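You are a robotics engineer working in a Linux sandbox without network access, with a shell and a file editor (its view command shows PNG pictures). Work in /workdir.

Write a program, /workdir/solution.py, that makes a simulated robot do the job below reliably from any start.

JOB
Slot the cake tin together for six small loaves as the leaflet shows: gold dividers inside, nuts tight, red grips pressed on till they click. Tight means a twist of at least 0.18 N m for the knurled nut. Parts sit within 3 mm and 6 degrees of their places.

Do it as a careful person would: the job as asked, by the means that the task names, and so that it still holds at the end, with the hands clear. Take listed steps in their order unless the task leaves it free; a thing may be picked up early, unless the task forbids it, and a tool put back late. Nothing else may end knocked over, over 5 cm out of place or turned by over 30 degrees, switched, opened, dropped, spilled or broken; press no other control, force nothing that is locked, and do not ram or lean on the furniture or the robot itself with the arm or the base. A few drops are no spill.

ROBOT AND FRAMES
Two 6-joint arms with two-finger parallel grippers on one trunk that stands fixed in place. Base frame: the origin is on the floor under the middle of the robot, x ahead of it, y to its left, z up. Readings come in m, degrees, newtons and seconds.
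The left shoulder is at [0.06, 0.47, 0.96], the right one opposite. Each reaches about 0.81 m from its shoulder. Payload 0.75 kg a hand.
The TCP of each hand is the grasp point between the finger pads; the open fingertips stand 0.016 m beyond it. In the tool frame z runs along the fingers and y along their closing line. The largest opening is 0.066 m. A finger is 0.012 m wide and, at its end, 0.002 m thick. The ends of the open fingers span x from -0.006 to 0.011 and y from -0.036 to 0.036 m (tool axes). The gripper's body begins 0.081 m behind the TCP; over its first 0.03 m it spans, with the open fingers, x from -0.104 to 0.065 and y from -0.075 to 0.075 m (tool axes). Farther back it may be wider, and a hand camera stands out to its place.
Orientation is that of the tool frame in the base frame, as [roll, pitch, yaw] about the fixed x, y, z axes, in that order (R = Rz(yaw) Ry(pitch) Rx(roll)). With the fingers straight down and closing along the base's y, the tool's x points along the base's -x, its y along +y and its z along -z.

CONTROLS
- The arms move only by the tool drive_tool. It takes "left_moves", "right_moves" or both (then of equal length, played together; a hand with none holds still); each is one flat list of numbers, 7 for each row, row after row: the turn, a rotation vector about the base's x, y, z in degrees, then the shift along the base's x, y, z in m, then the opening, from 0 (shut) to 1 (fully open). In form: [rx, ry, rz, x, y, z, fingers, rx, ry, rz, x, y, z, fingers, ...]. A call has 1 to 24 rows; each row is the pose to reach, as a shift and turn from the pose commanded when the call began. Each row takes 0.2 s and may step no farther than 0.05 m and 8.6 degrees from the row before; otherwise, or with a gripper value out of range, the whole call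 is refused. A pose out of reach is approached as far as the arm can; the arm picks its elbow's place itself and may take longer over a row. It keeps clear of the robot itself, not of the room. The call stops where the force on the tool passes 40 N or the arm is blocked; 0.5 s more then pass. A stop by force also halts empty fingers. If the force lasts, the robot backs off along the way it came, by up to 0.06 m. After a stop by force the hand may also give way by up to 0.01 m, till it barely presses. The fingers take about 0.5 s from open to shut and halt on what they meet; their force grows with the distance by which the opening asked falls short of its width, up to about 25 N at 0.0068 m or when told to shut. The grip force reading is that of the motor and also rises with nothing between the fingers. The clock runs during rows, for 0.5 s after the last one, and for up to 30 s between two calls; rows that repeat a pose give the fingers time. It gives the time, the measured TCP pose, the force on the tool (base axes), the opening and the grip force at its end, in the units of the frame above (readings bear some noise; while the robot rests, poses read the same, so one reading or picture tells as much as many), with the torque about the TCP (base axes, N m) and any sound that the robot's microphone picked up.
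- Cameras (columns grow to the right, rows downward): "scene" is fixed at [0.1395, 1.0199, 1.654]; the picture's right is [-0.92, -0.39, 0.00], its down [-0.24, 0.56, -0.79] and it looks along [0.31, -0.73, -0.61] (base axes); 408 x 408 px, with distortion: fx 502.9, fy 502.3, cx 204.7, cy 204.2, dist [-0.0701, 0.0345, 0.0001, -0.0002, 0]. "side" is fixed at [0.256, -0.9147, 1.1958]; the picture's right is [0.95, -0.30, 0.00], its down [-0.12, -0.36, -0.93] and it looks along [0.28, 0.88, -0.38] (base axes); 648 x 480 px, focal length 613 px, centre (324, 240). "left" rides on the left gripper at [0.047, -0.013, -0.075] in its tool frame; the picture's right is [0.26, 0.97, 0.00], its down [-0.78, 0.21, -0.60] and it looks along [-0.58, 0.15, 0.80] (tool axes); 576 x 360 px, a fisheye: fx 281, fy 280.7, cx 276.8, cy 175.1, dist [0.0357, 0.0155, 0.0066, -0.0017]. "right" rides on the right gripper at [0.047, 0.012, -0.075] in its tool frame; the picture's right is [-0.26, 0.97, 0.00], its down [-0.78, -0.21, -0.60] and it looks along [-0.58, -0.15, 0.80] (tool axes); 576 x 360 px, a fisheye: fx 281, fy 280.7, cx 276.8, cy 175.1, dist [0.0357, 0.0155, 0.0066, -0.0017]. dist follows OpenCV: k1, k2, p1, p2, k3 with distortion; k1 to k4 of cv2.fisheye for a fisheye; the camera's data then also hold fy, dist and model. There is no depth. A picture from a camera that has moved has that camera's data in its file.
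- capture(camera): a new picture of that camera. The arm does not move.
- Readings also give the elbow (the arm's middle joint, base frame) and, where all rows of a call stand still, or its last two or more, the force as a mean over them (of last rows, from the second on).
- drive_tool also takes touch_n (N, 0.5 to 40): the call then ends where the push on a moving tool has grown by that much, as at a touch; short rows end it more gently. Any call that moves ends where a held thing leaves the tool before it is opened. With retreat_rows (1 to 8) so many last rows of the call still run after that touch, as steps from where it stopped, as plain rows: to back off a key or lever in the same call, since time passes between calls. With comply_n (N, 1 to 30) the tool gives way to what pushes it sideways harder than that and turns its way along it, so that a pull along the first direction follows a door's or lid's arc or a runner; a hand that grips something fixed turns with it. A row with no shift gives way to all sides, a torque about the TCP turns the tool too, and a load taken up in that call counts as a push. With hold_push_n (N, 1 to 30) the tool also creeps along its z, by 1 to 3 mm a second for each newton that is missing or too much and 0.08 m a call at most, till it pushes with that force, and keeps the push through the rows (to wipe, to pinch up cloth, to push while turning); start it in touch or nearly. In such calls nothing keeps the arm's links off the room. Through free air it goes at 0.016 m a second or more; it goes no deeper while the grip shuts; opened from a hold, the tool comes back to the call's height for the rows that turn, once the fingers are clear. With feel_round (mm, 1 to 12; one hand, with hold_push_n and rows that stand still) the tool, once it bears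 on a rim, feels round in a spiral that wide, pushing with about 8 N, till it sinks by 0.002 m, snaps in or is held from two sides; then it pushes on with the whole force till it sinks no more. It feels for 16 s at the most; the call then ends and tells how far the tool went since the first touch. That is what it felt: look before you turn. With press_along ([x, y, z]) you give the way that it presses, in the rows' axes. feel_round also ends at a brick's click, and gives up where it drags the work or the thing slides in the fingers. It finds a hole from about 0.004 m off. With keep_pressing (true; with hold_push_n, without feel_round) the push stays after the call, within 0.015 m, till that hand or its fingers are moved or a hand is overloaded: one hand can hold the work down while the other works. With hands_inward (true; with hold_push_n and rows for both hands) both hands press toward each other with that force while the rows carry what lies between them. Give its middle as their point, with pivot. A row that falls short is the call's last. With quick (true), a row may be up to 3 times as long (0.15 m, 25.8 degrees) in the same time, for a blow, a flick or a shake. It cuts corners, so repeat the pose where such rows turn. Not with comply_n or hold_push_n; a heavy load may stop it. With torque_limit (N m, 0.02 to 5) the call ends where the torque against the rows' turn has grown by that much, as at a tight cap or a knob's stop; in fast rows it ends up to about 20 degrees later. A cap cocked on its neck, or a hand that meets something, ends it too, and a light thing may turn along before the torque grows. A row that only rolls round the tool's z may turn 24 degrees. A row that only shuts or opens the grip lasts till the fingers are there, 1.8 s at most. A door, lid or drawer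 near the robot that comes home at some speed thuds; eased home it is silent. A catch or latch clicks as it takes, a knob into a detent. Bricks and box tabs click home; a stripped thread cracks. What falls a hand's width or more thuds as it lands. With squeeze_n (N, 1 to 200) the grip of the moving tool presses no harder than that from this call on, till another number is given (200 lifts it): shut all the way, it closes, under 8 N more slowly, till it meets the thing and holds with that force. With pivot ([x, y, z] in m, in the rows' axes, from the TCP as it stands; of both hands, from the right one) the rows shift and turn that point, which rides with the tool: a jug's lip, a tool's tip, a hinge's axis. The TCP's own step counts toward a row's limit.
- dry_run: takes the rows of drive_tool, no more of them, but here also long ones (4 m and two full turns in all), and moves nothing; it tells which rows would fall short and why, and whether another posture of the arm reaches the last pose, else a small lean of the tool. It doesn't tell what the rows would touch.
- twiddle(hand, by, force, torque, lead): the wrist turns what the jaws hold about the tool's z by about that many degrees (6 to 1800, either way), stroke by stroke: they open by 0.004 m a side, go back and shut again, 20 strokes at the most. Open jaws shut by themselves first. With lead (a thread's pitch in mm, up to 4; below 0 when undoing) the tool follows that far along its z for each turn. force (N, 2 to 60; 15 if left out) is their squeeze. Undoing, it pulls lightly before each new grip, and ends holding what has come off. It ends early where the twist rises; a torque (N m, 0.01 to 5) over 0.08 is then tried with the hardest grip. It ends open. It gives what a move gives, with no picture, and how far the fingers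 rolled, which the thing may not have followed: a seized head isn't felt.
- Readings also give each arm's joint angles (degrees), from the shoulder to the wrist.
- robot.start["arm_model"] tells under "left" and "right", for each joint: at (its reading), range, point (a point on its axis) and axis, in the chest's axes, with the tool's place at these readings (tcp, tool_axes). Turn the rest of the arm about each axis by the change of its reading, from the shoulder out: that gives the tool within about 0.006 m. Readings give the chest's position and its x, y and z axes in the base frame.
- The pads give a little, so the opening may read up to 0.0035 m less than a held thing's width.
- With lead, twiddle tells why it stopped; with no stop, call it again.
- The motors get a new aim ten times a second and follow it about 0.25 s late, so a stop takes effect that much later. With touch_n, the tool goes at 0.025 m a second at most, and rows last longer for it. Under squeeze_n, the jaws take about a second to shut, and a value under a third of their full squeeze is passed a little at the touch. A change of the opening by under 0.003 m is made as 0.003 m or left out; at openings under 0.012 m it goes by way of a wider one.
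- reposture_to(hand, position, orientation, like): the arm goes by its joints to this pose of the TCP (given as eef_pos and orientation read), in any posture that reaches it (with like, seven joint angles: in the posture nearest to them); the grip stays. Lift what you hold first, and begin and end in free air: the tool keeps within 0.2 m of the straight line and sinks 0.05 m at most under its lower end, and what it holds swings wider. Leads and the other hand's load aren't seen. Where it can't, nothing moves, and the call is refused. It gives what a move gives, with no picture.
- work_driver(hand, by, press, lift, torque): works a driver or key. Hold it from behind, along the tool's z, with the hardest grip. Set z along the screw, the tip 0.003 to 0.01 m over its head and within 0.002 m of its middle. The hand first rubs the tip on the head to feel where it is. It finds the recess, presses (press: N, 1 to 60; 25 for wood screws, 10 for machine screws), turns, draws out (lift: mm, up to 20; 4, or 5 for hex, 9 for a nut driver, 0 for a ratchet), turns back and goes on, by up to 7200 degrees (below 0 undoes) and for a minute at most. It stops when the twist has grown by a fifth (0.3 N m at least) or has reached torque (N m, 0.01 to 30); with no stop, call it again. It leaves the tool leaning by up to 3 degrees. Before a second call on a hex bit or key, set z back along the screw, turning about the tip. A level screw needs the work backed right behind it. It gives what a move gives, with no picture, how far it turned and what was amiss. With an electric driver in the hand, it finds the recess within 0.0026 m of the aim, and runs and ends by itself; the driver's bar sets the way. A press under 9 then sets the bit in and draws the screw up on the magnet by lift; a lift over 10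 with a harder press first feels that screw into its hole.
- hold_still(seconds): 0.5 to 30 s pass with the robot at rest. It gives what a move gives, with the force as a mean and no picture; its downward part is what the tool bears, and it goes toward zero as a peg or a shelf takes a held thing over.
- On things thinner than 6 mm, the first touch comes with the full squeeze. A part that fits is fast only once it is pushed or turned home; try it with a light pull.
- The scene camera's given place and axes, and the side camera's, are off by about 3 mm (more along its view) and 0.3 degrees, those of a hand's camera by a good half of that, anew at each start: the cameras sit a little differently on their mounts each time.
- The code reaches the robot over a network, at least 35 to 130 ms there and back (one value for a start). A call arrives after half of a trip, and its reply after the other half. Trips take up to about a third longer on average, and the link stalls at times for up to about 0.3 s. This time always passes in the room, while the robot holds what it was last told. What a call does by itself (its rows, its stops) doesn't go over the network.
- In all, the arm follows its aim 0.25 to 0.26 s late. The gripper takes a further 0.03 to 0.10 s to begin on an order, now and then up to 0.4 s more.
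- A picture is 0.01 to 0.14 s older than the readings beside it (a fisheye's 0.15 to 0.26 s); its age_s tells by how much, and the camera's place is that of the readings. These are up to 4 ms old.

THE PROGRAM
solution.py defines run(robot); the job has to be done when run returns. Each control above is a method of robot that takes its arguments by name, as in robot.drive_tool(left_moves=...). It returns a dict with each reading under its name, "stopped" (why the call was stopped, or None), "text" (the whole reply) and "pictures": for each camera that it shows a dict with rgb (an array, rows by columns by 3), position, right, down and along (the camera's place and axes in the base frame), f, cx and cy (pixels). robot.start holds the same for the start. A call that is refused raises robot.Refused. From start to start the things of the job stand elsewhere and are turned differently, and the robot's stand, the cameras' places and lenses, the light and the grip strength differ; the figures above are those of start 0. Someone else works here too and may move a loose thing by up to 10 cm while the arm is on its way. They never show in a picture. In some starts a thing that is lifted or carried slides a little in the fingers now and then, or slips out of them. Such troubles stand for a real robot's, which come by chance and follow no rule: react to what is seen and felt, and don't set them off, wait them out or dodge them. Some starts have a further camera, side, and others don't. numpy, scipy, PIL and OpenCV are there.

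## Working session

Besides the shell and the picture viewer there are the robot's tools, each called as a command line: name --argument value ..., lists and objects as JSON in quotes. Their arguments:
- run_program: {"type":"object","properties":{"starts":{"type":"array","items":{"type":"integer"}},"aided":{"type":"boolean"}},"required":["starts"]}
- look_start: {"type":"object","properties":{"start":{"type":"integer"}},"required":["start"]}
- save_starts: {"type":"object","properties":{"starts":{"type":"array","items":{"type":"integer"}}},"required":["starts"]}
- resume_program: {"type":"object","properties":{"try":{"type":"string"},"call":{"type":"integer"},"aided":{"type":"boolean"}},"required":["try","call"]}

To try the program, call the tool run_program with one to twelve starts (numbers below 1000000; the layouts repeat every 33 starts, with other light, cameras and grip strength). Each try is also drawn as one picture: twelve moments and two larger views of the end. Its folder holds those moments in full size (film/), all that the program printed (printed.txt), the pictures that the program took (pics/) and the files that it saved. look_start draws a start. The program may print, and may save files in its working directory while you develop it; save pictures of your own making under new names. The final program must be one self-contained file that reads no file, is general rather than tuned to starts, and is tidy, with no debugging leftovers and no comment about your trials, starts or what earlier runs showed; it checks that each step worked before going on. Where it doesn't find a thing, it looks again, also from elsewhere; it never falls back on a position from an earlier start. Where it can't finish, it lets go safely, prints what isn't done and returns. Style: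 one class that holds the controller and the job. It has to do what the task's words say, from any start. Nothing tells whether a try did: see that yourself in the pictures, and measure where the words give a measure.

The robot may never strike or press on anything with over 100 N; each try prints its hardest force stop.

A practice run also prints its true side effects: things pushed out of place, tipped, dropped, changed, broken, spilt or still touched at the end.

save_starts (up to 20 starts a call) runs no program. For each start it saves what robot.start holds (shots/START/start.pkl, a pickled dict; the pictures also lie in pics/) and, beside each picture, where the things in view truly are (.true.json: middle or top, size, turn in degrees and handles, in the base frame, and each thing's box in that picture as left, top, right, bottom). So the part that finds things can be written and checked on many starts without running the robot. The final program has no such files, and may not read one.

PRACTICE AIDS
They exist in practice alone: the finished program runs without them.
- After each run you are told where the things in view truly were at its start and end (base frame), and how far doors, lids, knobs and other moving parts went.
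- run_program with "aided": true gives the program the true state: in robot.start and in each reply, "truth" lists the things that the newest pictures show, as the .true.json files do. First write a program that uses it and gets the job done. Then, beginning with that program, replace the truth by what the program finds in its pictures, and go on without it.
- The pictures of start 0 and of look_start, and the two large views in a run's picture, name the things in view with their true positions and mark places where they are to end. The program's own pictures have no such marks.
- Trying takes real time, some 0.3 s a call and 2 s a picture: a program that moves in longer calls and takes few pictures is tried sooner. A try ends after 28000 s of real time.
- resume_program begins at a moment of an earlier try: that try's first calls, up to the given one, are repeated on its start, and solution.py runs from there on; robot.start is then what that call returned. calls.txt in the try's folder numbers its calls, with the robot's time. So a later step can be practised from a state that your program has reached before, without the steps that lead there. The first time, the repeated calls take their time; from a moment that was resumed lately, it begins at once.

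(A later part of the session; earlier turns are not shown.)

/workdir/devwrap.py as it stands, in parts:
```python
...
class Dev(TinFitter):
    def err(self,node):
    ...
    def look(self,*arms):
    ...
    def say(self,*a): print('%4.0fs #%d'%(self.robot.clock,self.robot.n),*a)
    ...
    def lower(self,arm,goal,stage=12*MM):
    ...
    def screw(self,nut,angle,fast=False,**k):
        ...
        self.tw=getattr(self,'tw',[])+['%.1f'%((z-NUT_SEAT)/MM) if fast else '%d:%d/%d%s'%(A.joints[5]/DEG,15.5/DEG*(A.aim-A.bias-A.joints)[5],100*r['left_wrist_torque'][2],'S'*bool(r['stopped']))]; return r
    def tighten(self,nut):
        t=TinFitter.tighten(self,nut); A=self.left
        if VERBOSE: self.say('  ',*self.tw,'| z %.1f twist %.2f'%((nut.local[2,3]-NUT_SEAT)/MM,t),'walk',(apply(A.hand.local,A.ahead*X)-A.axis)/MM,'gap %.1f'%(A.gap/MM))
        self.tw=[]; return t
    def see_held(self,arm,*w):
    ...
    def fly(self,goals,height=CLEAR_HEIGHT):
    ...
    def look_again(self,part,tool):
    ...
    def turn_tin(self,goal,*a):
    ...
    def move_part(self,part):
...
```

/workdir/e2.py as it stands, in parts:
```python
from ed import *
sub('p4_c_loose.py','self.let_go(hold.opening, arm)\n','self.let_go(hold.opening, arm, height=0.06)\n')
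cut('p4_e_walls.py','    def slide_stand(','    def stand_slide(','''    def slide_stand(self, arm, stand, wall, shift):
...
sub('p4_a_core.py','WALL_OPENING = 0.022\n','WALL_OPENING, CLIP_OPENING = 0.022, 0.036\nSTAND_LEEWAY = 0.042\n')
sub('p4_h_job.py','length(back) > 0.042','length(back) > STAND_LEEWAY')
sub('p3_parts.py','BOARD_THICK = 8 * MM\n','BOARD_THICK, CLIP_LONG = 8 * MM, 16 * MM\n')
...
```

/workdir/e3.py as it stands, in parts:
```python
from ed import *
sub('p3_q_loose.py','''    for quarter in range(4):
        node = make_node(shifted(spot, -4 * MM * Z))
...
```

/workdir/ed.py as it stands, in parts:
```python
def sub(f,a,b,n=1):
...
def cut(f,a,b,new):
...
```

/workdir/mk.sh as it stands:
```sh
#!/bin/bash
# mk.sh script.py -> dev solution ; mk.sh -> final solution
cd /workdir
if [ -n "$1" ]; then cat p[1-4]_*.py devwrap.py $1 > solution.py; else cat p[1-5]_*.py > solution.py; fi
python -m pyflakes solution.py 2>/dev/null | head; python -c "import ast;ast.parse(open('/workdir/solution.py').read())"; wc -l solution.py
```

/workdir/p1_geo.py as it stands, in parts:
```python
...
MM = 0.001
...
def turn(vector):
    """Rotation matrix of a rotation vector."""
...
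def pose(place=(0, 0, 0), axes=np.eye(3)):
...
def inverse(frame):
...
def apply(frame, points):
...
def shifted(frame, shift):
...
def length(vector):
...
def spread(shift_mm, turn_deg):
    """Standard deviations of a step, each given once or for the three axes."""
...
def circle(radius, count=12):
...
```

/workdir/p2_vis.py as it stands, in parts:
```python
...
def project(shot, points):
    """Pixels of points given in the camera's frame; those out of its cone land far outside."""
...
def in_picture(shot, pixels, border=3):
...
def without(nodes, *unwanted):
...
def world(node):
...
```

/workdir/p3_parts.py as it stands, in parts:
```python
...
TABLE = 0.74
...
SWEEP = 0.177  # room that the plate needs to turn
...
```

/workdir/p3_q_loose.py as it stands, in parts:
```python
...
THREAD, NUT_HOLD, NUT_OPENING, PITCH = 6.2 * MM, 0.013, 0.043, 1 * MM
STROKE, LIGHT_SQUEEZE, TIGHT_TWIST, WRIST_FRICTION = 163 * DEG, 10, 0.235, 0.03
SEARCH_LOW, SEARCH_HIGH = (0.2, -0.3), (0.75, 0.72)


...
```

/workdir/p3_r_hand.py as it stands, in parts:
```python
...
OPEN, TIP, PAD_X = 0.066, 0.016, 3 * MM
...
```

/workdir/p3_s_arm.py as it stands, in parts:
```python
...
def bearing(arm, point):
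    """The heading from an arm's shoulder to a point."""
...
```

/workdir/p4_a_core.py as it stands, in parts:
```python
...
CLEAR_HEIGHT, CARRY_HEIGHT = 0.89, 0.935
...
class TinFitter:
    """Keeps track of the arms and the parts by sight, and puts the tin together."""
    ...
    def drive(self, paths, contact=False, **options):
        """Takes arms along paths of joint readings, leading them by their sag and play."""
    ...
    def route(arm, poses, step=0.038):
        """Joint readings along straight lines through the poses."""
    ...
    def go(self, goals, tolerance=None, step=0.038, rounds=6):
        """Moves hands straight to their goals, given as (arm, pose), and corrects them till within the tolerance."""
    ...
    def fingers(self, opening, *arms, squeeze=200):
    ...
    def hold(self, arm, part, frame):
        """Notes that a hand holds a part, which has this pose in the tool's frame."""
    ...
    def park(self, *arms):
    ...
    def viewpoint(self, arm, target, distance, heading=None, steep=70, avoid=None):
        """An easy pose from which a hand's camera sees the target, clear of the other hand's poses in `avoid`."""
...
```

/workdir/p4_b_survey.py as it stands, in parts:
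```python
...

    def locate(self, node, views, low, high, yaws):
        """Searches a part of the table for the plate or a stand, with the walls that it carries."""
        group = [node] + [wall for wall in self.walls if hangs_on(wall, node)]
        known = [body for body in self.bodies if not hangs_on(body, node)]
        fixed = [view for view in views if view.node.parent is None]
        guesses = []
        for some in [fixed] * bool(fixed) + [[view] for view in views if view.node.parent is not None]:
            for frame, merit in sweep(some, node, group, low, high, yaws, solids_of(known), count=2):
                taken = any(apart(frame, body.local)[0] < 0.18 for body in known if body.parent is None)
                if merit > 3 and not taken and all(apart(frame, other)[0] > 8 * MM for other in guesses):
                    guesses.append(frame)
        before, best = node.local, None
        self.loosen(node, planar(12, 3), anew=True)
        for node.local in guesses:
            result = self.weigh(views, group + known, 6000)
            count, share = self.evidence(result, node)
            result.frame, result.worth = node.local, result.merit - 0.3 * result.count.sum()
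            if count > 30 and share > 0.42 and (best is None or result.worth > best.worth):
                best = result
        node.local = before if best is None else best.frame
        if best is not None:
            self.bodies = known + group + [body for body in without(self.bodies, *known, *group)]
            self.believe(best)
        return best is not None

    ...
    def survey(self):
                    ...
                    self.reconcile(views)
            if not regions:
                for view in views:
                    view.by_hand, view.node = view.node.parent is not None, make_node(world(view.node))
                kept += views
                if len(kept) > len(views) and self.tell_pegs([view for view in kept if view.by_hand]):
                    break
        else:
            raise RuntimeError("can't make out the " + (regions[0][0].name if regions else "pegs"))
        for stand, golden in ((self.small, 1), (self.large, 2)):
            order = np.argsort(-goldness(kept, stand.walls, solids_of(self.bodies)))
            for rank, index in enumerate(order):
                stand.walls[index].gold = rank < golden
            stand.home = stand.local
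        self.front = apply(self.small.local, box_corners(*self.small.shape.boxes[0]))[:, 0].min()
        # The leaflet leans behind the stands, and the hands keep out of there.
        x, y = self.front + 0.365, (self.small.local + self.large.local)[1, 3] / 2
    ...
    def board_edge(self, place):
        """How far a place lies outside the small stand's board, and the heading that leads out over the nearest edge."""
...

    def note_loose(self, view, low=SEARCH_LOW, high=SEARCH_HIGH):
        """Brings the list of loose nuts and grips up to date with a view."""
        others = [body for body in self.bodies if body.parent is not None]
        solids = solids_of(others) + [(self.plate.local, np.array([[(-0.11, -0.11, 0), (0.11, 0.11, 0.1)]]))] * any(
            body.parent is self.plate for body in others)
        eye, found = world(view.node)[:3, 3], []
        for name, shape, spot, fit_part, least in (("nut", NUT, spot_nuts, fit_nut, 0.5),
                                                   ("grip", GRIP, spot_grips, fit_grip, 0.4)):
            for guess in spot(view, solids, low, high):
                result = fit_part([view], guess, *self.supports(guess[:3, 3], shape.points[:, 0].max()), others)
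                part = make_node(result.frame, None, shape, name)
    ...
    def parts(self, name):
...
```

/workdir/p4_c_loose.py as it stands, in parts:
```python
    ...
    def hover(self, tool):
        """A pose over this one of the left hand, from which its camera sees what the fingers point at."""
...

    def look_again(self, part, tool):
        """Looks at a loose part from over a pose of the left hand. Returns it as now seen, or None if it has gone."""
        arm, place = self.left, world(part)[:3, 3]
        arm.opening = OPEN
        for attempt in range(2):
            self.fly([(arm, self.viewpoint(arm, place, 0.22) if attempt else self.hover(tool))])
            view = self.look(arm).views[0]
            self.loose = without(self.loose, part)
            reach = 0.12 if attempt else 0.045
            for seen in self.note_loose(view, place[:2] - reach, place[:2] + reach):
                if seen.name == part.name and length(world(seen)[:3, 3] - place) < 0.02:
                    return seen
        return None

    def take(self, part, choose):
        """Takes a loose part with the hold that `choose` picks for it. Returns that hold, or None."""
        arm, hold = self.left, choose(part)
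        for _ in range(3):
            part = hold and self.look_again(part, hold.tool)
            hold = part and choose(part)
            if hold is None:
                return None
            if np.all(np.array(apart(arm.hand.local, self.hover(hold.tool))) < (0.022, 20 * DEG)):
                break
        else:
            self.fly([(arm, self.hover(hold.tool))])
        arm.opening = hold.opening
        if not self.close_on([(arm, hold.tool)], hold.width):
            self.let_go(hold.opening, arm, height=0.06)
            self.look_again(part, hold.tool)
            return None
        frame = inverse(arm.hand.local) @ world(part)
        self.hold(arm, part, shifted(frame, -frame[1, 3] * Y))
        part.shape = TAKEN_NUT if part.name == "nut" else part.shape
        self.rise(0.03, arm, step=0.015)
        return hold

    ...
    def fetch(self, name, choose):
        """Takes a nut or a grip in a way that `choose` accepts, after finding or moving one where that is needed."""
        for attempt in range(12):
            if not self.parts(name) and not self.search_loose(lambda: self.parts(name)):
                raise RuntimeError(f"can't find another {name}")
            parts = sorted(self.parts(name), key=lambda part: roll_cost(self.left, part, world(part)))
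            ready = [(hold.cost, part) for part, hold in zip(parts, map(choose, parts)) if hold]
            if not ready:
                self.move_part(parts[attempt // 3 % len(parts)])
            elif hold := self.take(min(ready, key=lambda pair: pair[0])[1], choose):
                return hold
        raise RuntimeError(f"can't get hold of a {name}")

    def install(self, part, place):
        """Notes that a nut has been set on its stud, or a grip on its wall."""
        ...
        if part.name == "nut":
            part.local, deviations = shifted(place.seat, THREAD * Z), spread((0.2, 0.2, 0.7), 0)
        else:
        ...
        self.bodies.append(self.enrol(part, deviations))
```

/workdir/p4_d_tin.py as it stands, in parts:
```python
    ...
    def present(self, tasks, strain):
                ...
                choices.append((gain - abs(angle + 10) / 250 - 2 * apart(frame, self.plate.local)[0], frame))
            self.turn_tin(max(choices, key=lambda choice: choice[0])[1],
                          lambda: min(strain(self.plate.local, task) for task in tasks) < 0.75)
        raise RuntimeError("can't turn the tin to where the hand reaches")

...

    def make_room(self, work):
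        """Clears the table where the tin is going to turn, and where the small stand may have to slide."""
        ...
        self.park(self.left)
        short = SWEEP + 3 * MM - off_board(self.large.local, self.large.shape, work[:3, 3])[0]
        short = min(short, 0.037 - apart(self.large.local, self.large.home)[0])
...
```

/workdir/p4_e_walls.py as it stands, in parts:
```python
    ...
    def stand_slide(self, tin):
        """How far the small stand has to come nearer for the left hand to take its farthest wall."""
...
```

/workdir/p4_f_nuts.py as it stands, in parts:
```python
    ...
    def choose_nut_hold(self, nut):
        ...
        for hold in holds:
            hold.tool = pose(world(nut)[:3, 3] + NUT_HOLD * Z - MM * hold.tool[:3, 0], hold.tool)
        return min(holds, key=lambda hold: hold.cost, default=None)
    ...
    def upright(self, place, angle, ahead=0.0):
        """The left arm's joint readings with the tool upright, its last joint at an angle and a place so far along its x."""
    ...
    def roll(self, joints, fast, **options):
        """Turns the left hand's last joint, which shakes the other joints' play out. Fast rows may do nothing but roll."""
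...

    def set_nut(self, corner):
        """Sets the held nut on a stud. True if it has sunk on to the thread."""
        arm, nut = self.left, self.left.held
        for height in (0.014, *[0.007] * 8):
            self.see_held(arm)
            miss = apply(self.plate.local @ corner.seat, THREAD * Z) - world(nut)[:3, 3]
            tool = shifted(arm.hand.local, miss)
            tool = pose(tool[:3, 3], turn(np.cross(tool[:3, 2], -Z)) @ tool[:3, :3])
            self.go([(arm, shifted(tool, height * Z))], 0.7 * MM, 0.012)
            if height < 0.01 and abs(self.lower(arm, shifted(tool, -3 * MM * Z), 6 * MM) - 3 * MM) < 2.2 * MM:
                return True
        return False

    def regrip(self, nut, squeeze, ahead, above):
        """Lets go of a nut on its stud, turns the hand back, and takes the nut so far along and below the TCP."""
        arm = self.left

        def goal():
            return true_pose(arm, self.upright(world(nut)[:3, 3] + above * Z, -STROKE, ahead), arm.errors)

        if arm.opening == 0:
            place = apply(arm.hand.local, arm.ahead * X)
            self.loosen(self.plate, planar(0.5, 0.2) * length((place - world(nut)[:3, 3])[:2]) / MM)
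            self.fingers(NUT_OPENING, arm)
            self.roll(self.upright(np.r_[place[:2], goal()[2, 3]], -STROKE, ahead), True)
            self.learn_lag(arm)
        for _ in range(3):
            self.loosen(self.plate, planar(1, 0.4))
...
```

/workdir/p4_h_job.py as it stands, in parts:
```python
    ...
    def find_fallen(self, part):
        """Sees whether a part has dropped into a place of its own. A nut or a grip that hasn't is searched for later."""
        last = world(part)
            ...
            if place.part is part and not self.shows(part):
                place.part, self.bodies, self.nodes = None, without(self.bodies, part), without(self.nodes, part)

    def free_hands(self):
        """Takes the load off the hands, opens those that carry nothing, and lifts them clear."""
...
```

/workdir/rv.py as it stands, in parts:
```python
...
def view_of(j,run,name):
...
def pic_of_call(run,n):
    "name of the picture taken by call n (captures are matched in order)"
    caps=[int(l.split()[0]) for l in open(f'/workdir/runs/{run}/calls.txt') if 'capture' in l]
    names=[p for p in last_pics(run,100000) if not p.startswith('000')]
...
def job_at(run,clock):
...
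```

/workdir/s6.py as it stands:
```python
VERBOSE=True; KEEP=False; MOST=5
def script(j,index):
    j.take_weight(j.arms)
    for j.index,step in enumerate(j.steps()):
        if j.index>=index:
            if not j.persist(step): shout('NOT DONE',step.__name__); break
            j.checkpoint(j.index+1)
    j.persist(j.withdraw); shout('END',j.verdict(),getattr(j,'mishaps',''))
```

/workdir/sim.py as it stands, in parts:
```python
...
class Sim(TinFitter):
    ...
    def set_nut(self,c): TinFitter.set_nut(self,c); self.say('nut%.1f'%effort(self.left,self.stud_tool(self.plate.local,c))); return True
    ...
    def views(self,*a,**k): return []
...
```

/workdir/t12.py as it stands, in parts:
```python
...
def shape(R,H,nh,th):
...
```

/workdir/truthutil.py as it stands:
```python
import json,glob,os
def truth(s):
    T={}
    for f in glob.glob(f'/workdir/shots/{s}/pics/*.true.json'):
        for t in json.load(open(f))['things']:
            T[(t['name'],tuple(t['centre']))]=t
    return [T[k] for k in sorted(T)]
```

```bash
cd /workdir && for r in runs/04[345]_start*; do grep -A1 -E "!!" $r/log.txt | grep -v "^--" | paste - - | grep -v "another nut" | sed -E "s|^|${r:5} |; s/:[0-9]+//g; s/RuntimeError//; s/fit_all\/fit_nut_on\///" | cut -c1-175; done
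```

```text
043_start1 1809s #1147 !!  grips/fit_all/fit_grip_on/fit_grip_on/fetch	Trouble: can't get hold of a grip
043_start1 2109s #1262 !!  grips/fit_all/fit_grip_on/fit_grip_on/fetch	Trouble: can't get hold of a grip
043_start1 2409s #1378 !!  grips/fit_all/fit_grip_on/fit_grip_on/fetch	Trouble: can't get hold of a grip
043_start1 2707s #1493 !!  grips/fit_all/fit_grip_on/fit_grip_on/fetch	Trouble: can't get hold of a grip
043_start1 3007s #1608 !!  grips/fit_all/fit_grip_on/fit_grip_on/fetch	Trouble: can't get hold of a grip
043_start1 3308s #1723 !!  grips/fit_all/fit_grip_on/fit_grip_on/fetch	Trouble: can't get hold of a grip
043_start1 3607s #1838 !!  grips/fit_all/fit_grip_on/fit_grip_on/fetch	Trouble: can't get hold of a grip
043_start1 3906s #1953 !!  grips/fit_all/fit_grip_on/fit_grip_on/fetch	Trouble: can't get hold of a grip
043_start1 4203s #2068 !!  grips/fit_all/fit_grip_on/fit_grip_on/fetch	Trouble: can't get hold of a grip
043_start1 4502s #2183 !!  grips/fit_all/fit_grip_on/fit_grip_on/fetch	Trouble: can't get hold of a grip
043_start12 1702s #1037 !!  grips/fit_all/fit_grip_on/fit_grip_on/fetch	Trouble: can't get hold of a grip
043_start12 1909s #1104 !!  grips/fit_all/fit_grip_on/fit_grip_on/fetch	Trouble: can't get hold of a grip
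043_start12 2116s #1171 !!  grips/fit_all/fit_grip_on/fit_grip_on/fetch	Trouble: can't get hold of a grip
043_start12 2324s #1238 !!  grips/fit_all/fit_grip_on/fit_grip_on/fetch	Trouble: can't get hold of a grip
043_start12 2531s #1305 !!  grips/fit_all/fit_grip_on/fit_grip_on/fetch	Trouble: can't get hold of a grip
043_start12 2751s #1378 !!  grips/fit_all/fit_grip_on/fit_grip_on/fetch	Trouble: can't get hold of a grip
043_start12 2958s #1445 !!  grips/fit_all/fit_grip_on/fit_grip_on/fetch	Trouble: can't get hold of a grip
043_start12 3167s #1512 !!  grips/fit_all/fit_grip_on/fit_grip_on/fetch	Trouble: can't get hold of a grip
043_start12 3376s #1579 !!  grips/fit_all/fit_grip_on/fit_grip_on/fetch	Trouble: can't get hold of a grip
043_start12 3584s #1646 !!  grips/fit_all/fit_grip_on/fit_grip_on/fetch	Trouble: can't get hold of a grip
043_start13  543s #430 !!  nuts/fit_nut_on/steady/pinch_corners/fly/fly/drive/send	Trouble: the nut has slipped out of the fingers
043_start13  925s #660 !!  nuts/fit_nut_on/fetch/take/rise/go/drive/send	Trouble: the nut has slipped out of the fingers
043_start13 1897s #1260 !!  grips/fit_all/fit_grip_on/fit_grip_on/fetch	Trouble: can't get hold of a grip
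043_start29  765s #551 !!  nuts/fit_nut_on/carry/carry/fly/fly/drive/send	Trouble: the nut has slipped out of the fingers
043_start29 1867s #1171 !!  grips/fit_all/fit_grip_on/fit_grip_on/fetch	Trouble: can't get hold of a grip
043_start3  514s #408 !!  nuts/fit_nut_on/carry/carry/fly/fly/drive/send	Trouble: the nut has slipped out of the fingers
043_start3 1616s #1015 !!  grips/fit_all/fit_grip_on/fit_grip_on/fetch	Trouble: can't get hold of a grip
043_start3 1815s #1082 !!  grips/fit_all/fit_grip_on/fit_grip_on/fetch	Trouble: can't get hold of a grip
043_start3 2016s #1149 !!  grips/fit_all/fit_grip_on/fit_grip_on/fetch	Trouble: can't get hold of a grip
043_start3 2219s #1216 !!  grips/fit_all/fit_grip_on/fit_grip_on/fetch	Trouble: can't get hold of a grip
043_start3 2422s #1283 !!  grips/fit_all/fit_grip_on/fit_grip_on/fetch	Trouble: can't get hold of a grip
043_start3 2625s #1350 !!  grips/fit_all/fit_grip_on/fit_grip_on/fetch	Trouble: can't get hold of a grip
043_start3 2824s #1417 !!  grips/fit_all/fit_grip_on/fit_grip_on/fetch	Trouble: can't get hold of a grip
043_start3 3026s #1484 !!  grips/fit_all/fit_grip_on/fit_grip_on/fetch	Trouble: can't get hold of a grip
043_start3 3226s #1551 !!  grips/fit_all/fit_grip_on/fit_grip_on/fetch	Trouble: can't get hold of a grip
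043_start3 3427s #1618 !!  grips/fit_all/fit_grip_on/fit_grip_on/fetch	Trouble: can't get hold of a grip
043_start7 1440s #909 !!  grips/fit_all/fit_grip_on/fit_grip_on/fetch	Trouble: can't get hold of a grip
043_start7 1619s #965 !!  grips/fit_all/fit_grip_on/fit_grip_on/fetch	Trouble: can't get hold of a grip
043_start7 1792s #1021 !!  grips/fit_all/fit_grip_on/fit_grip_on/fetch	Trouble: can't get hold of a grip
043_start7 1966s #1077 !!  grips/fit_all/fit_grip_on/fit_grip_on/fetch	Trouble: can't get hold of a grip
043_start7 2140s #1133 !!  grips/fit_all/fit_grip_on/fit_grip_on/fetch	Trouble: can't get hold of a grip
043_start7 2314s #1189 !!  grips/fit_all/fit_grip_on/fit_grip_on/fetch	Trouble: can't get hold of a grip
043_start7 2488s #1245 !!  grips/fit_all/fit_grip_on/fit_grip_on/fetch	Trouble: can't get hold of a grip
043_start7 2662s #1301 !!  grips/fit_all/fit_grip_on/fit_grip_on/fetch	Trouble: can't get hold of a grip
043_start7 2836s #1357 !!  grips/fit_all/fit_grip_on/fit_grip_on/fetch	Trouble: can't get hold of a grip
043_start7 3010s #1413 !!  grips/fit_all/fit_grip_on/fit_grip_on/fetch	Trouble: can't get hold of a grip
045_start35  602s #512 !!  nuts/fit_nut_on	Trouble: a nut doesn't go on to its stud
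045_start37  717s #557 !!  nuts/fit_nut_on	Trouble: a nut doesn't go on to its stud
045_start37  827s #660 !!  nuts/fit_nut_on	Trouble: a nut doesn't go on to its stud
045_start37 1713s #1209 !!  grips/fit_all/fit_grip_on/fit_grip_on/set_grip/see_held/see_held	Trouble: can't see the grip in the hand
045_start38  532s #432 !!  nuts/fit_nut_on/fetch/take/rise/go/drive/send	Trouble: the nut has slipped out of the fingers
045_start41  661s #528 !!  nuts/fit_nut_on/screw_down/regrip	Trouble: can't get hold of a nut on its stud
045_start41 1830s #1137 !!  nuts/fit_nut_on/fetch	CRASH 1830s KeyboardInterrupt() script/persist/persist/logged/tb
045_start42 1035s #708 !!  nuts/fit_nut_on/screw_down/regrip	Trouble: can't get hold of a nut on its stud
045_start49  481s #374 !!  end_walls/place_walls/place_wall/lower_wall/lower_wall	Trouble: a wall doesn't go down into its place
045_start49  527s #418 !!  end_walls/place_walls/place_wall/lower_wall/lower_wall/see_held/see_held	Trouble: can't see the wall in the hand
045_start49  590s #449 !!  end_walls/place_walls/place_wall/lower_wall/lower_wall/see_held/see_held	Trouble: can't see the wall in the hand
045_start49  621s #476 !!  end_walls/place_walls/place_wall/lower_wall/lower_wall/see_held/see_held	Trouble: can't see the wall in the hand
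045_start49  682s #507 !!  end_walls/place_walls/place_wall/lower_wall/lower_wall/see_held/see_held	Trouble: can't see the wall in the hand
045_start49  714s #535 !!  end_walls/place_walls/place_wall/lower_wall/lower_wall/see_held/see_held	CRASH 714s KeyboardInterrupt() script/persist/persist/logged/tb
045_start52  280s #209 !!  side_walls/place_walls/place_wall/lower_wall/lower_wall	Trouble: a wall doesn't go down into its place
045_start55 1996s #1205 !!  nuts/fit_nut_on/fetch	CRASH 1996s KeyboardInterrupt() script/persist/persist/logged/tb
045_start64 2285s #1093 !!  nuts/fit_nut_on/fetch	CRASH 2285s KeyboardInterrupt() script/persist/persist/logged/tb
```

```bash
cd /workdir && cat ed.py && cat sim.py | head -70 && mkdir -p bak8 && cp p*_*.py devwrap.py bak8/
```

```text
def sub(f,a,b,n=1):
    s=open(f).read(); assert s.count(a)>=1,(f,a); assert n!=1 or s.count(a)==1,(f,a,s.count(a)); open(f,'w').write(s.replace(a,b))
def cut(f,a,b,new):
    "replace from marker a up to (not incl.) marker b; b=None: to the end"
    s=open(f).read(); i=s.index(a); j=len(s) if b is None else s.index(b,i+1); open(f,'w').write(s[:i]+new+s[j:])
exec(open('/workdir/mock.py').read())
_d=open('/workdir/dev.py').read(); exec(_d[_d.index('def scene_from_truth'):_d.index('def start')])
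find_mount=lambda shot,gap,given:given
class Sim(TinFitter):
    """belief = truth, no pictures; checks plans and clearances"""
    def setup(self,s):
        self.s=s; self.T=truth(s); self.notes=[]; self.robot.watch=self.monitor; self.worst={}; self.stage=''
    def say(self,t): self.notes.append(t)
    def survey(self):
        plate,small,large,walls=scene_from_truth(self.T)
        self.plate.local,self.small.local,self.large.local=plate.local,small.local,large.local
        self.bodies=[self.small,*self.small.walls,self.large,*self.large.walls,self.plate]
        for w,g in zip(self.small.walls+self.large.walls,(0,1,0,1,0,1,0)): w.gold=bool(g)
        self.small.home,self.large.home=small.local,large.local
        src=open('/workdir/p4_b_survey.py').read(); src=src[src.index('        self.front ='):src.index('    def tell_pegs')]
        import textwrap; exec(textwrap.dedent(src),globals(),dict(self=self)) if 0 else exec('def f(self):\n'+src+'\nf(self)',dict(globals(),self=self))
        for t in self.T:
            if 'nut' in t['name'] or 'grip' in t['name']:
                nut='nut' in t['name']; c=np.array(t['centre']); tilt=t['tilt']*DEG; out,h=self.board_edge(c)
                if nut: A=turn(h*Z)@turn(tilt*Y)
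                else: A=turn(t['yaw']*DEG*Z)@turn(tilt*X)
                p=make_node(pose(c,A),None,NUT if nut else GRIP,'nut' if nut else 'grip'); p.flat=t['tilt']%90<3 or t['tilt']%90>87; p.range=0.2
                if out<0: hang(p,self.small)
                self.loose.append(p)
    def look(self,*a): return None
    def take_weight(self,arms): pass
    def has_lost(self,a): return False
    def walls_offset(self): self.offs=getattr(self,'offs',[2,2,0,0]); return self.offs.pop(0)*MM
    def carry(self,arm,goal):
        self.carried=1; TinFitter.carry(self,arm,goal)
    def fly(self,goals,height=CLEAR_HEIGHT):
        if getattr(self,'carried',0): self.say('h%.0f'%(1000*height))
        self.carried=0; TinFitter.fly(self,goals,height)
    def set_nut(self,c): TinFitter.set_nut(self,c); self.say('nut%.1f'%effort(self.left,self.stud_tool(self.plate.local,c))); return True
    def screw_down(self,c):
        try: TinFitter.screw_down(self,c)
        except RuntimeError: pass
        return True
    def press(self,arm,c): tool=arm.hand.local; self.say('press(%.0f,%.1f)'%(angle_between(tool[:3,2],-Z)/DEG,effort(arm,tool))); return True
    def views(self,*a,**k): return []
    def confirm(self,*a): return True
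    def see_held(self,*a): return True
    def search_loose(self,wanted,most=None): return wanted()
    def look_again(self,part,tool):
        self.left.opening=OPEN; self.fly([(self.left,self.hover(tool))])
        if part.parent is self.small and getattr(part,'dropped',0):
            F=world(part); tilt=angle_between(F[:3,2],Z)/DEG
            if part.name=='nut': F=flat(*F[:2,3],TABLE+BOARD_THICK+NUT_HALF)
            else:
                q=0 if tilt<33 else 2 if tilt>147 else np.sign(F[2,1])
                F=flat(*F[:2,3],TABLE+BOARD_THICK+GRIP_HALF[2-int(q%2)],yaw_of(F))@pose(axes=turn(q*np.pi/2*X))
                self.say('roll%.0f'%tilt)
            part.local=inverse(self.small.local)@F; part.flat=True; part.dropped=0
        return part
    def set_down(self,arm,*a): arm.held.dropped=1; self.say('move_'+arm.held.name); return TinFitter.set_down(self,arm,*a)
    def close_on(self,goals,width,squeeze=200):
        TinFitter.close_on(self,goals,width,squeeze)
        for a,g in goals:
            d=apart(a.hand.local,g)
            if d[0]>2*MM: self.say('MISS%.0f'%(d[0]/MM))
        return True
    def wall_hold(self,*a):
        h=TinFitter.wall_hold(self,*a); self.last=h; return h
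    def lift_wall(self,arm,wall):
        TinFitter.lift_wall(self,arm,wall); h=self.last
        self.say('%s(%.0f,%.0f,%.1f)'%(arm.side[0],apply(h.tool,PAD)[0]/MM,angle_between(h.tool[:3,2],-Z)/DEG,h.strain))
    def slide_stand(self,arm,stand,wall,shift): self.say('slide_%s%.0f'%(stand.name[0],length(shift)/MM)); TinFitter.slide_stand(self,arm,stand,wall,shift)
    def plan_turn(self,frames):
        p=TinFitter.plan_turn(self,frames); self.say('turn%d/%d'%(len(p[0].tools),len(frames))+''.join('n' for t in p if t.width>0.02)); return p
    def monitor(self,h,tool,q,gap):
```

```bash
cd /workdir && cat > t16.py <<'EOF'
from rv import *
tiles=[]
for run,clock,place,a,b in (('045_start64',1030,(0.314,0.329,0.76),760,900),('045_start41',1242,(0.629,0.123,0.7535),916,1000)):
    j=job_at(run,clock); j.left.gap=0.066; n=0
    caps=[int(l.split()[0]) for l in open(f'/workdir/runs/{run}/calls.txt') if 'capture' in l]
    for c in caps:
        if not a<c<b: continue
        name=pic_of_call(run,c)
        if 'left' not in name: continue
        v=view_of(j,run,name); p=project(v.shot,apply(inverse(world(v.node)),np.array([place])))[0]
        if not in_picture(v.shot,p,30) or v.free[int(p[1]),int(p[0])]<1: continue
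        x,y=int(p[0]),int(p[1]); t=cv2.resize(v.shot['rgb'][y-28:y+28,x-28:x+28,::-1].copy(),None,fx=3.5,fy=3.5,interpolation=cv2.INTER_CUBIC)
        cv2.putText(t,'%s %.2f'%(name,length(world(v.node)[:3,3]-place)),(2,12),0,0.45,(0,255,255),1); tiles.append(t); n+=1
        if n==14: break
while len(tiles)%7: tiles.append(tiles[0]*0)
cv2.imwrite('v/a.png',np.vstack([np.hstack(tiles[i:i+7]) for i in range(0,len(tiles),7)]))
EOF
python t16.py
```

```text
(no output)
```

View /workdir/v/a.png

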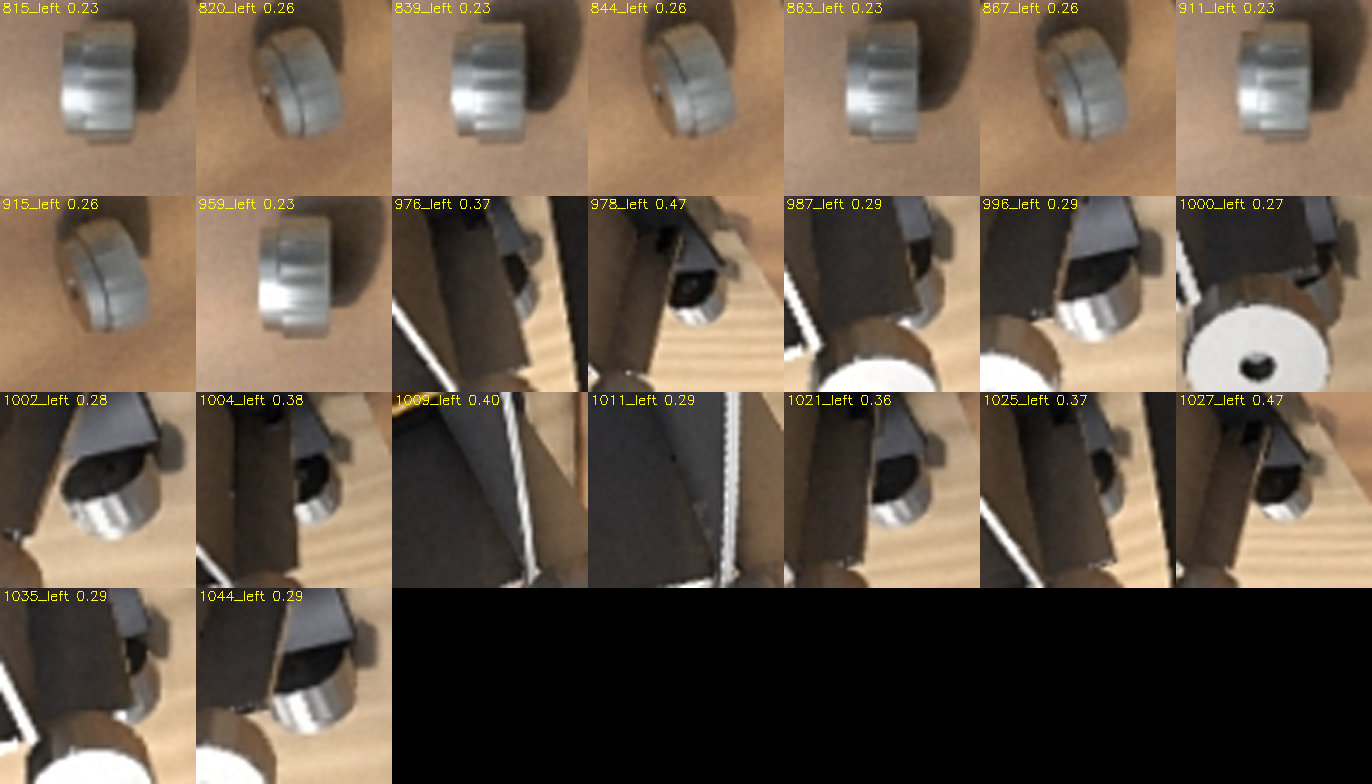

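```bash
cd /workdir && cat > e4.py <<'EOF'
from ed import *
q='p3_q_loose.py'
sub(q,'SEARCH_LOW, SEARCH_HIGH = (0.2, -0.3), (0.75, 0.72)\n','')
sub(q,'low=SEARCH_LOW, high=SEARCH_HIGH','low, high',2)
b='p4_b_survey.py'
sub(b,'''    def note_loose(self, view, low=SEARCH_LOW, high=SEARCH_HIGH):
        """Brings the list of loose nuts and grips up to date with a view."""
''','''    def note_loose(self, view, low, high):
        """Brings the list of loose nuts and grips up to date with what a view shows of a part of the table."""
''')
cut(b,'    def search_loose(',None,'''    def missing(self):
        """Whether fewer nuts or grips are known to lie loose than the tin still needs."""
        bare = [place.name for place in self.corners + self.sides if place.part is None]
        return any(len(self.parts(name)) < bare.count(name) for name in bare)

    def search_loose(self, near=None):
        """Looks over the table, first around a place if one is given, till no nut or grip is missing."""
        arm = self.left
        places = [] if near is None else [near, *near + np.c_[circle(0.075, 5), np.zeros(5)]]
        places += [apply(self.small.local, (x, y, 0)) for x, y in (
            (0.11, -0.1), (-0.08, -0.1), (0.19, -0.14), (0, -0.2), (-0.2, -0.05), (0.07, 0.04), (-0.08, 0.05),
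            (0.2, -0.02), (-0.2, -0.18), (0.3, -0.12), (0, -0.08), (0.2, 0.1), (-0.3, -0.1))]
        places += list(self.plate.local[:3, 3] + np.c_[circle(0.18, 8), np.zeros(8)])
        for place in places:
            if not self.missing():
                break
            arm.opening = OPEN
            self.fly([(arm, self.viewpoint(arm, place, 0.26))], CARRY_HEIGHT)
            self.note_loose(self.look(arm).views[0], (self.front - 0.1, -0.3), (self.front + 0.33, 0.72))
''')
c='p4_c_loose.py'
cut(c,'    def look_again(','    def take(','''    def look_again(self, part, tool):
        """Looks at a loose part from over a pose of the left hand, and searches if it has gone. Returns it if it is there."""
        arm, place = self.left, world(part)[:3, 3]
        arm.opening = OPEN
        self.fly([(arm, self.hover(tool))])
        self.loose = without(self.loose, part)
        self.note_loose(self.look(arm).views[0], place[:2] - 0.045, place[:2] + 0.045)
        self.search_loose(place)
        return next((seen for seen in self.parts(part.name) if length(world(seen)[:3, 3] - place) < 0.02), None)

''')
sub(c,'''            if not self.parts(name) and not self.search_loose(lambda: self.parts(name)):
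                raise''','''            if not self.parts(name):
                self.search_loose()
            if not self.parts(name):
                raise''')
sub(c,'''shifted(place.seat, THREAD * Z), spread((0.2, 0.2, 0.7), 0)''','''shifted(place.seat, (THREAD - 0.7 * PITCH) * Z), spread((0.2, 0.2, 0.7), 0)''')
d='p4_d_tin.py'
cut(d,'    def make_room(','        short = SWEEP','''    def clear_way(self, goal, slide=0 * X):
        """Moves the loose parts away from where the tin is going to turn, and from where the small stand is to slide."""
        centres = np.linspace(self.plate.local[:2, 3], goal[:2, 3], 5)

        def in_the_way(part):
            points = apply(world(part), part.shape.points[::4])
            ahead = min(self.board_edge(point - share * slide)[0] for point in points for share in (0, 0.5, 1))
            return (part.parent is None or not part.flat) and (
                length(centres - points[:, None, :2]).min() < SWEEP + 0.01 or (slide.any() and ahead < 8 * MM))

        for attempt in range(12):
            blocking = [part for part in self.loose if in_the_way(part)]
            if blocking:
                self.move_part(blocking[attempt % len(blocking)])

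    def make_room(self, work):
        """Finds the nuts and the grips, and clears the table for the tin."""
        self.search_loose()
        self.clear_way(work, self.stand_slide(work))
        self.park(self.left)
''')
sub(d,'''            self.turn_tin(max(choices, key=lambda choice: choice[0])[1],
                          lambda: min(strain(self.plate.local, task) for task in tasks) < 0.75)
''','''            goal = max(choices, key=lambda choice: choice[0])[1]
            self.clear_way(goal)
            self.turn_tin(goal, lambda: min(strain(self.plate.local, task) for task in tasks) < 0.75)
''')
h='p4_h_job.py'
sub(h,'''                place.part, self.bodies, self.nodes = None, without(self.bodies, part), without(self.nodes, part)
''','''                place.part, self.bodies, self.nodes = None, without(self.bodies, part), without(self.nodes, part)
        self.search_loose(np.r_[last[:2, 3], TABLE])
''')
sub(h,'''"""Sees whether a part has dropped into a place of its own. A nut or a grip that hasn't is searched for later."""''','''"""Sees whether a part has dropped into a place of its own, and searches for a nut or a grip that hasn't."""''')
f='p4_f_nuts.py'
cut(f,'    def set_nut(','    def regrip(','''    def set_nut(self, corner):
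        """Sets the held nut on a stud, trying ever farther around where that is seen. True once the thread holds it."""
        arm, nut = self.left, self.left.held
        for attempt in range(-1, 12):
            self.see_held(arm)
            stud = apply(self.plate.local @ corner.seat, THREAD * Z)
            aside = turn((bearing(arm, stud) + np.pi + 2.4 * (attempt - 1)) * Z) @ X * 0.7 * MM * max(attempt, 0) ** 0.5
            tool = shifted(arm.hand.local, stud + aside - world(nut)[:3, 3])
            tool = pose(tool[:3, 3], turn(np.cross(tool[:3, 2], -Z)) @ tool[:3, :3])
            self.go([(arm, shifted(tool, (14 if attempt < 0 else 7) * MM * Z))], 0.7 * MM, 0.012)
            if attempt >= 0 and abs(self.lower(arm, shifted(tool, -3 * MM * Z), 6 * MM) - 2.6 * MM) < 2.2 * MM:
                return self.start_nut()
        return False

    def start_nut(self):
        """Gives the nut that sits on its stud a first stroke. True if a light pull doesn't lift it off after that."""
        arm = self.left
        self.fingers(0, arm, squeeze=LIGHT_SQUEEZE)
        self.roll(self.upright(arm.hand.local[:3, 3], STROKE), True, torque_limit=0.17)
        arm.ahead, before = 0, arm.hand.local
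        self.drive({arm.side: self.route(arm, [shifted(before, 5 * MM * Z)])}, True)
        if arm.hand.local[2, 3] > before[2, 3] + 3 * MM:
            return False
        self.drive({arm.side: self.route(arm, [before])}, True)
        return True

''')
sub(f,'''        if arm.opening == 0:
            self.fingers(0, arm, squeeze=LIGHT_SQUEEZE)
            arm.axis, arm.ahead = arm.hand.local[:3, 3], 0
            self.screw(nut, STROKE, True, torque_limit=0.17)
''','')
sub(f,'NUT_HOLD * Z - MM * hold.tool[:3, 0]','(NUT_HOLD - 2 * MM) * Z - MM * hold.tool[:3, 0]')
sub('devwrap.py','''    def tighten(self,nut):''','''    def start_nut(self):
        A=self.left; zs=[]; drive=self.drive; self.drive=lambda *a,**k:(zs.append(A.hand.local[2,3]),drive(*a,**k))[1]
        try: ok=TinFitter.start_nut(self)
        finally: del self.drive
        self.say('  started',ok,(np.array(zs+[A.hand.local[2,3]])-zs[0])[1:]/MM); return ok
    def search_loose(self,near=None):
        n=self.robot.n; TinFitter.search_loose(self,near)
        if self.robot.n>n: self.say('  search',(self.robot.n-n)//2,'views','MISSING'*self.missing(),[p.name[0]+self.err(p).split('y')[0] for p in self.loose])
    def tighten(self,nut):''')
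sub('sim.py','def search_loose(self,wanted,most=None): return wanted()','def search_loose(self,near=None): pass')
EOF
python e4.py && ./mk.sh s6.py && python sim.py 0 13 | cut -c1-600
```

```text
2797 solution.pyTraceback (most recent call last):
  File "/workdir/sim.py", line 86, in <module>
    for s in map(int,sys.argv[1:]): trial(s,99)
                                    ~~~~~^^^^^^
  File "/workdir/sim.py", line 81, in trial
    for step in j.steps()[:steps]: j.stage=step.__name__; step()
                                                          ~~~~^^
  File "<string>", line 2612, in nuts
  File "<string>", line 2609, in fit_all
  File "<string>", line 2393, in fit_nut_on
  File "/workdir/sim.py", line 36, in screw_down
    try: TinFitter.screw_down(self,c)
         ~~~~~~~~~~~~~~~~~~~~^^^^^^^^
  File "<string>", line 2369, in screw_down
  File "<string>", line 2314, in regrip
AttributeError: 'types.SimpleNamespace' object has no attribute 'ahead'. Did you mean: 'held'?
```

```bash
cd /workdir && cat > e4.py <<'EOF'
from ed import *
c='p4_c_loose.py'
cut(c,'    def look_again(','    def take(','''    def part_near(self, name, place):
        return next((part for part in self.parts(name) if length(world(part)[:3, 3] - place) < 0.02), None)

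    def look_again(self, part, tool):
        """Looks at a loose part from over a pose of the left hand, and searches if it has gone. Returns it if it is there."""
        arm, place = self.left, world(part)[:3, 3]
        arm.opening = OPEN
        self.fly([(arm, self.hover(tool))])
        self.loose = without(self.loose, part)
        self.note_loose(self.look(arm).views[0], place[:2] - 0.045, place[:2] + 0.045)
        if self.part_near(part.name, place) is None:
            self.search_loose(place)
        return self.part_near(part.name, place)

''')
sub('sim.py',"TinFitter.set_nut(self,c); self.say","TinFitter.set_nut(self,c); self.left.ahead=0; self.say")
EOF
python e4.py && ./mk.sh s6.py && python sim.py 0 13 | cut -c1-700; sed -n '14,50p' runs/045_start49/log.txt | cut -c1-150; sed -n '8,20p' runs/045_start52/log.txt | cut -c1-150
```

```text
2801 solution.py
0 cpu24 t933 n685 move_nut h810 move_grip h810 roll91 slide_l37 turn15/15 slide_s50 l(-14,24,0.9) l(-14,32,0.5) slide_s17 l(1,32,0.4) r(-18,0,0.0) r(-18,0,0.0) r(-18,0,0.0) r(-18,0,0.0) h810 nut0.1 turn9/9 h810 nut0.1 turn15/17n h810 nut0.1 turn16/19n h810 nut0.1 h855 press(32,0.3) turn11/11nn move_grip h810 roll6 h810 press(32,0.3) {}
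13 cpu31 t1019 n739 move_grip h810 roll90 slide_l37 turn14/14 slide_s100 l(-14,40,1.0) l(-14,40,1.0) slide_s67 l(-44,40,1.1) r(-18,0,0.1) r(-18,0,0.0) r(-18,0,0.0) r(-18,0,0.0) turn7/7 h810 nut0.4 turn17/17 h810 nut0.6 turn14/14 h825 nut0.4 turn14/17nn turn5/5n move_nut h810 h810 nut0.6 turn16/16nn h810 press(32,0.4) turn18/31nn turn14/14nn move_grip h810 roll6 h810 press(32,0.4) {}
== checkpoint 3 call 207 t=311
 352s #240 lowered left -0.3 in 19 calls seat err 4.2 [-0.  -0.3  1.1 -3.6  0.2  0.1] t6
 404s #298 lowered left -0.4 in 43 calls seat err 1.1 [-0.2 -0.6 -1.8  0.2  0.2  0.1] t0
== checkpoint 4 call 299 t=409
 481s #374 !! RuntimeError end_walls:2584/place_walls:2189/place_wall:2173/lower_wall:2679/lower_wall:2155
Trouble: a wall doesn't go down into its place
 487s #380 recovered [-2.5 -0.4  0. ] y0.5 t0
== checkpoint 4 call 381 t=490
 527s #418 !! RuntimeError end_walls:2584/place_walls:2189/place_wall:2173/lower_wall:2679/lower_wall:2142/see_held:2676/see_held:2118
Trouble: can't see the wall in the hand
 537s #427 calibrate left [ 0.9 -0.1  0.2 -2.7  0.2  1.2] [ 0.9 -0.1  0.2 -2.7  0.2  1.2]
 537s #427 recovered [-1.6 -0.9  0. ] y0.6 t0
== checkpoint 4 call 428 t=570
 590s #449 !! RuntimeError end_walls:2584/place_walls:2189/place_wall:2173/lower_wall:2679/lower_wall:2142/see_held:2676/see_held:2118
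Trouble: can't see the wall in the hand
 599s #455 recovered [-0.7 -1.   0. ] y0.4 t0
== checkpoint 4 call 456 t=602
 621s #476 !! RuntimeError end_walls:2584/place_walls:2189/place_wall:2173/lower_wall:2679/lower_wall:2142/see_held:2676/see_held:2118
Trouble: can't see the wall in the hand
 630s #485 calibrate left [ 0.9 -0.2  0.2 -2.7  0.2  1.2] [ 0.9 -0.2  0.2 -2.7  0.2  1.2]
 630s #485 recovered [-1.6 -1.   0. ] y0.5 t0
== checkpoint 4 call 486 t=663
 682s #507 !! RuntimeError end_walls:2584/place_walls:2189/place_wall:2173/lower_wall:2679/lower_wall:2142/see_held:2676/see_held:2118
Trouble: can't see the wall in the hand
 691s #513 recovered [-1.1 -0.5  0. ] y0.5 t0
== checkpoint 4 call 514 t=695
 714s #535 !! RuntimeError end_walls:2584/place_walls:2189/place_wall:2173/lower_wall:2679/lower_wall:2142/see_held:2676/see_held:2118
CRASH 714s KeyboardInterrupt() script:2771/persist:2688/persist:2556/logged:2687/tb:2692
end calls 535 t 713.8
 165s #107 slid small stand [-90.   0.  -0.] got [-84.9   1.5] 0.5 [0.7 3.  0. ] y-0.5 t0 gap 1.6
 206s #141 lowered left 0.9 in 18 calls seat err 0.7 [ 0.2  0.3 -0.4 -0.1  0.1  0.1] t0
 280s #209 !! RuntimeError side_walls:2573/place_walls:2189/place_wall:2173/lower_wall:2679/lower_wall:2155
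Trouble: a wall doesn't go down into its place
 286s #215 recovered [-0.9  1.7 -0. ] y-0.6 t0
== checkpoint 2 call 216 t=288
 311s #241 lowered left 0.5 in 21 calls seat err 1.1 [ 1.  -0.1 -0.8 -0.4 -0.   0.1] t0
== checkpoint 3 call 242 t=313
 334s #259 slid small stand [51.   0.3  0. ] got [53.7 -4.6] -0.2 [2.  2.8 0. ] y-0.1 t0 gap 1.6
 376s #297 lowered left 0.3 in 22 calls seat err 1.1 [-1.1  0.2 -0.5  0.2  0.   0. ] t0
== checkpoint 4 call 298 t=381
 426s #343 lowered left 0.1 in 26 calls seat err 0.0 [-0.4  0.1 -0.2 -0.1 -0.   0. ] t0
 470s #381 lowered left 0.1 in 25 calls seat err 0.0 [ 1.1  0.6 -0.4  0.1 -0.1  0. ] t0
```

```bash
cd /workdir && for r in runs/04[35]_start*; do echo "${r:5}: $(grep -E "seat err" $r/log.txt | sed -E 's/.*left ([-0-9.]+) in ([0-9]+) calls seat err ([0-9.]+) \[ *([-0-9.]+) +([-0-9.]+) +([-0-9.]+) +([-0-9.]+).*(t[0-9?]+)/\2c e\3 r\7 \8;/' | tr '\n' ' ' | cut -c1-230)"; done
```

```text
043_start1: 16c e1.7 r0.1 t0; 19c e4.4 r-3.3 t6; 21c e0.4 r-0.1 t0; 16c e1.1 r0.5 t0; 34c e0.0 r-0.5 t0; 27c e0.0 r0.1 t0; 25c e0.0 r0.4 t0; 21c e0.0 r0.2 t0; 
043_start12: 22c e0.5 r-0.1 t0; 22c e0.6 r0.1 t0; 23c e0.8 r0.2 t0; 40c e0.1 r-0.1 t0; 25c e0.0 r-0. t0; 26c e0.0 r-0. t0; 21c e0.0 r0.1 t0; 
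043_start13: 20c e0.3 r0.1 t0; 23c e1.2 r-0.4 t0; 23c e1.1 r0.2 t0; 24c e0.0 r-0.1 t0; 25c e0.0 r1.6 t0; 21c e0.1 r-0.1 t0; 26c e0.0 r-0.1 t0; 
043_start29: 20c e0.6 r-0.1 t0; 23c e1.2 r-0.1 t0; 22c e0.7 r0.3 t0; 66c e0.0 r0.4 t0; 25c e0.0 r0. t0; 32c e0.2 r0.1 t0; 25c e0.0 r0.2 t0; 
043_start3: 23c e2.2 r-2. t4; 20c e0.3 r-0.1 t0; 23c e4.6 r-3.8 t6; 20c e0.5 r0.2 t0; 21c e0.0 r-0.3 t0; 22c e0.0 r-0.3 t0; 24c e0.0 r-0. t0; 25c e0.0 r-0.1 t0; 
043_start7: 23c e2.4 r1.3 t6; 19c e1.3 r0.1 t2; 23c e1.5 r0. t0; 26c e0.3 r-0.3 t0; 23c e0.0 r-0. t0; 21c e0.0 r-0.1 t0; 25c e0.0 r-0. t0; 
045_start35: 27c e4.4 r3.6 t6; 20c e2.7 r0.1 t0; 20c e2.7 r2.3 t4; 22c e1.0 r0.1 t0; 30c e0.1 r0.3 t0; 25c e0.0 r0.1 t0; 20c e0.0 r0.2 t0; 24c e0.0 r0.2 t0; 
045_start37: 19c e1.2 r0.1 t0; 18c e0.6 r0.3 t0; 21c e0.7 r0.2 t0; 20c e0.0 r-0. t0; 24c e0.0 r-0. t0; 24c e0.2 r0.2 t0; 26c e0.2 r0.2 t0; 
045_start38: 21c e0.4 r0.2 t2; 22c e2.3 r1.1 t4; 20c e2.5 r2.1 t6; 51c e0.0 r0.2 t0; 28c e0.0 r0.1 t0; 23c e0.0 r-0. t0; 30c e0.0 r0. t0; 
045_start41: 18c e0.4 r-0.1 t0; 24c e0.8 r-0.2 t0; 20c e0.3 r0.2 t0; 27c e0.3 r-0.2 t0; 26c e0.0 r0.2 t0; 24c e0.0 r-0. t0; 26c e0.1 r-0.2 t0; 
045_start42: 23c e0.6 r0.1 t0; 16c e0.9 r-0.2 t0; 23c e0.5 r0.4 t0; 25c e0.0 r-0.2 t0; 22c e0.0 r-0. t0; 21c e0.0 r-0.1 t0; 23c e0.0 r-0. t0; 
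045_start49: 21c e0.8 r-0. t0; 20c e1.2 r0. t0; 19c e4.2 r-3.6 t6; 43c e1.1 r0.2 t0; 
045_start52: 18c e0.7 r-0.1 t0; 21c e1.1 r-0.4 t0; 22c e1.1 r0.2 t0; 26c e0.0 r-0.1 t0; 25c e0.0 r0.1 t0; 19c e0.0 r0.1 t0; 27c e0.0 r0.1 t0; 
045_start55: 20c e2.1 r-1.6 t4; 22c e0.9 r0.4 t0; 25c e2.1 r0.1 t0; 27c e0.1 r-2.6 t0; 28c e0.0 r0.1 t0; 25c e0.1 r0.1 t0; 22c e0.0 r0.1 t0; 
045_start61: 19c e2.9 r0.7 t2; 19c e1.5 r-0.1 t0; 23c e0.9 r-0.1 t0; 20c e1.1 r0.3 t0; 25c e0.0 r-0.1 t0; 25c e0.0 r0. t0; 22c e0.2 r0. t0; 22c e0.0 r0.1 t0; 
045_start64: 22c e0.8 r-0.1 t0; 20c e2.0 r0. t0; 22c e1.4 r0. t0; 36c e0.0 r0.4 t0; 27c e0.0 r-0.1 t0; 21c e0.0 r-0.1 t0; 27c e0.0 r-0.2 t0; 
```

```bash
cd /workdir && python pc.py 045_start52 4 165 209 && cp v/a.png v/b.png && python pc.py 045_start49 4 255 299
```

```text
12
12
```

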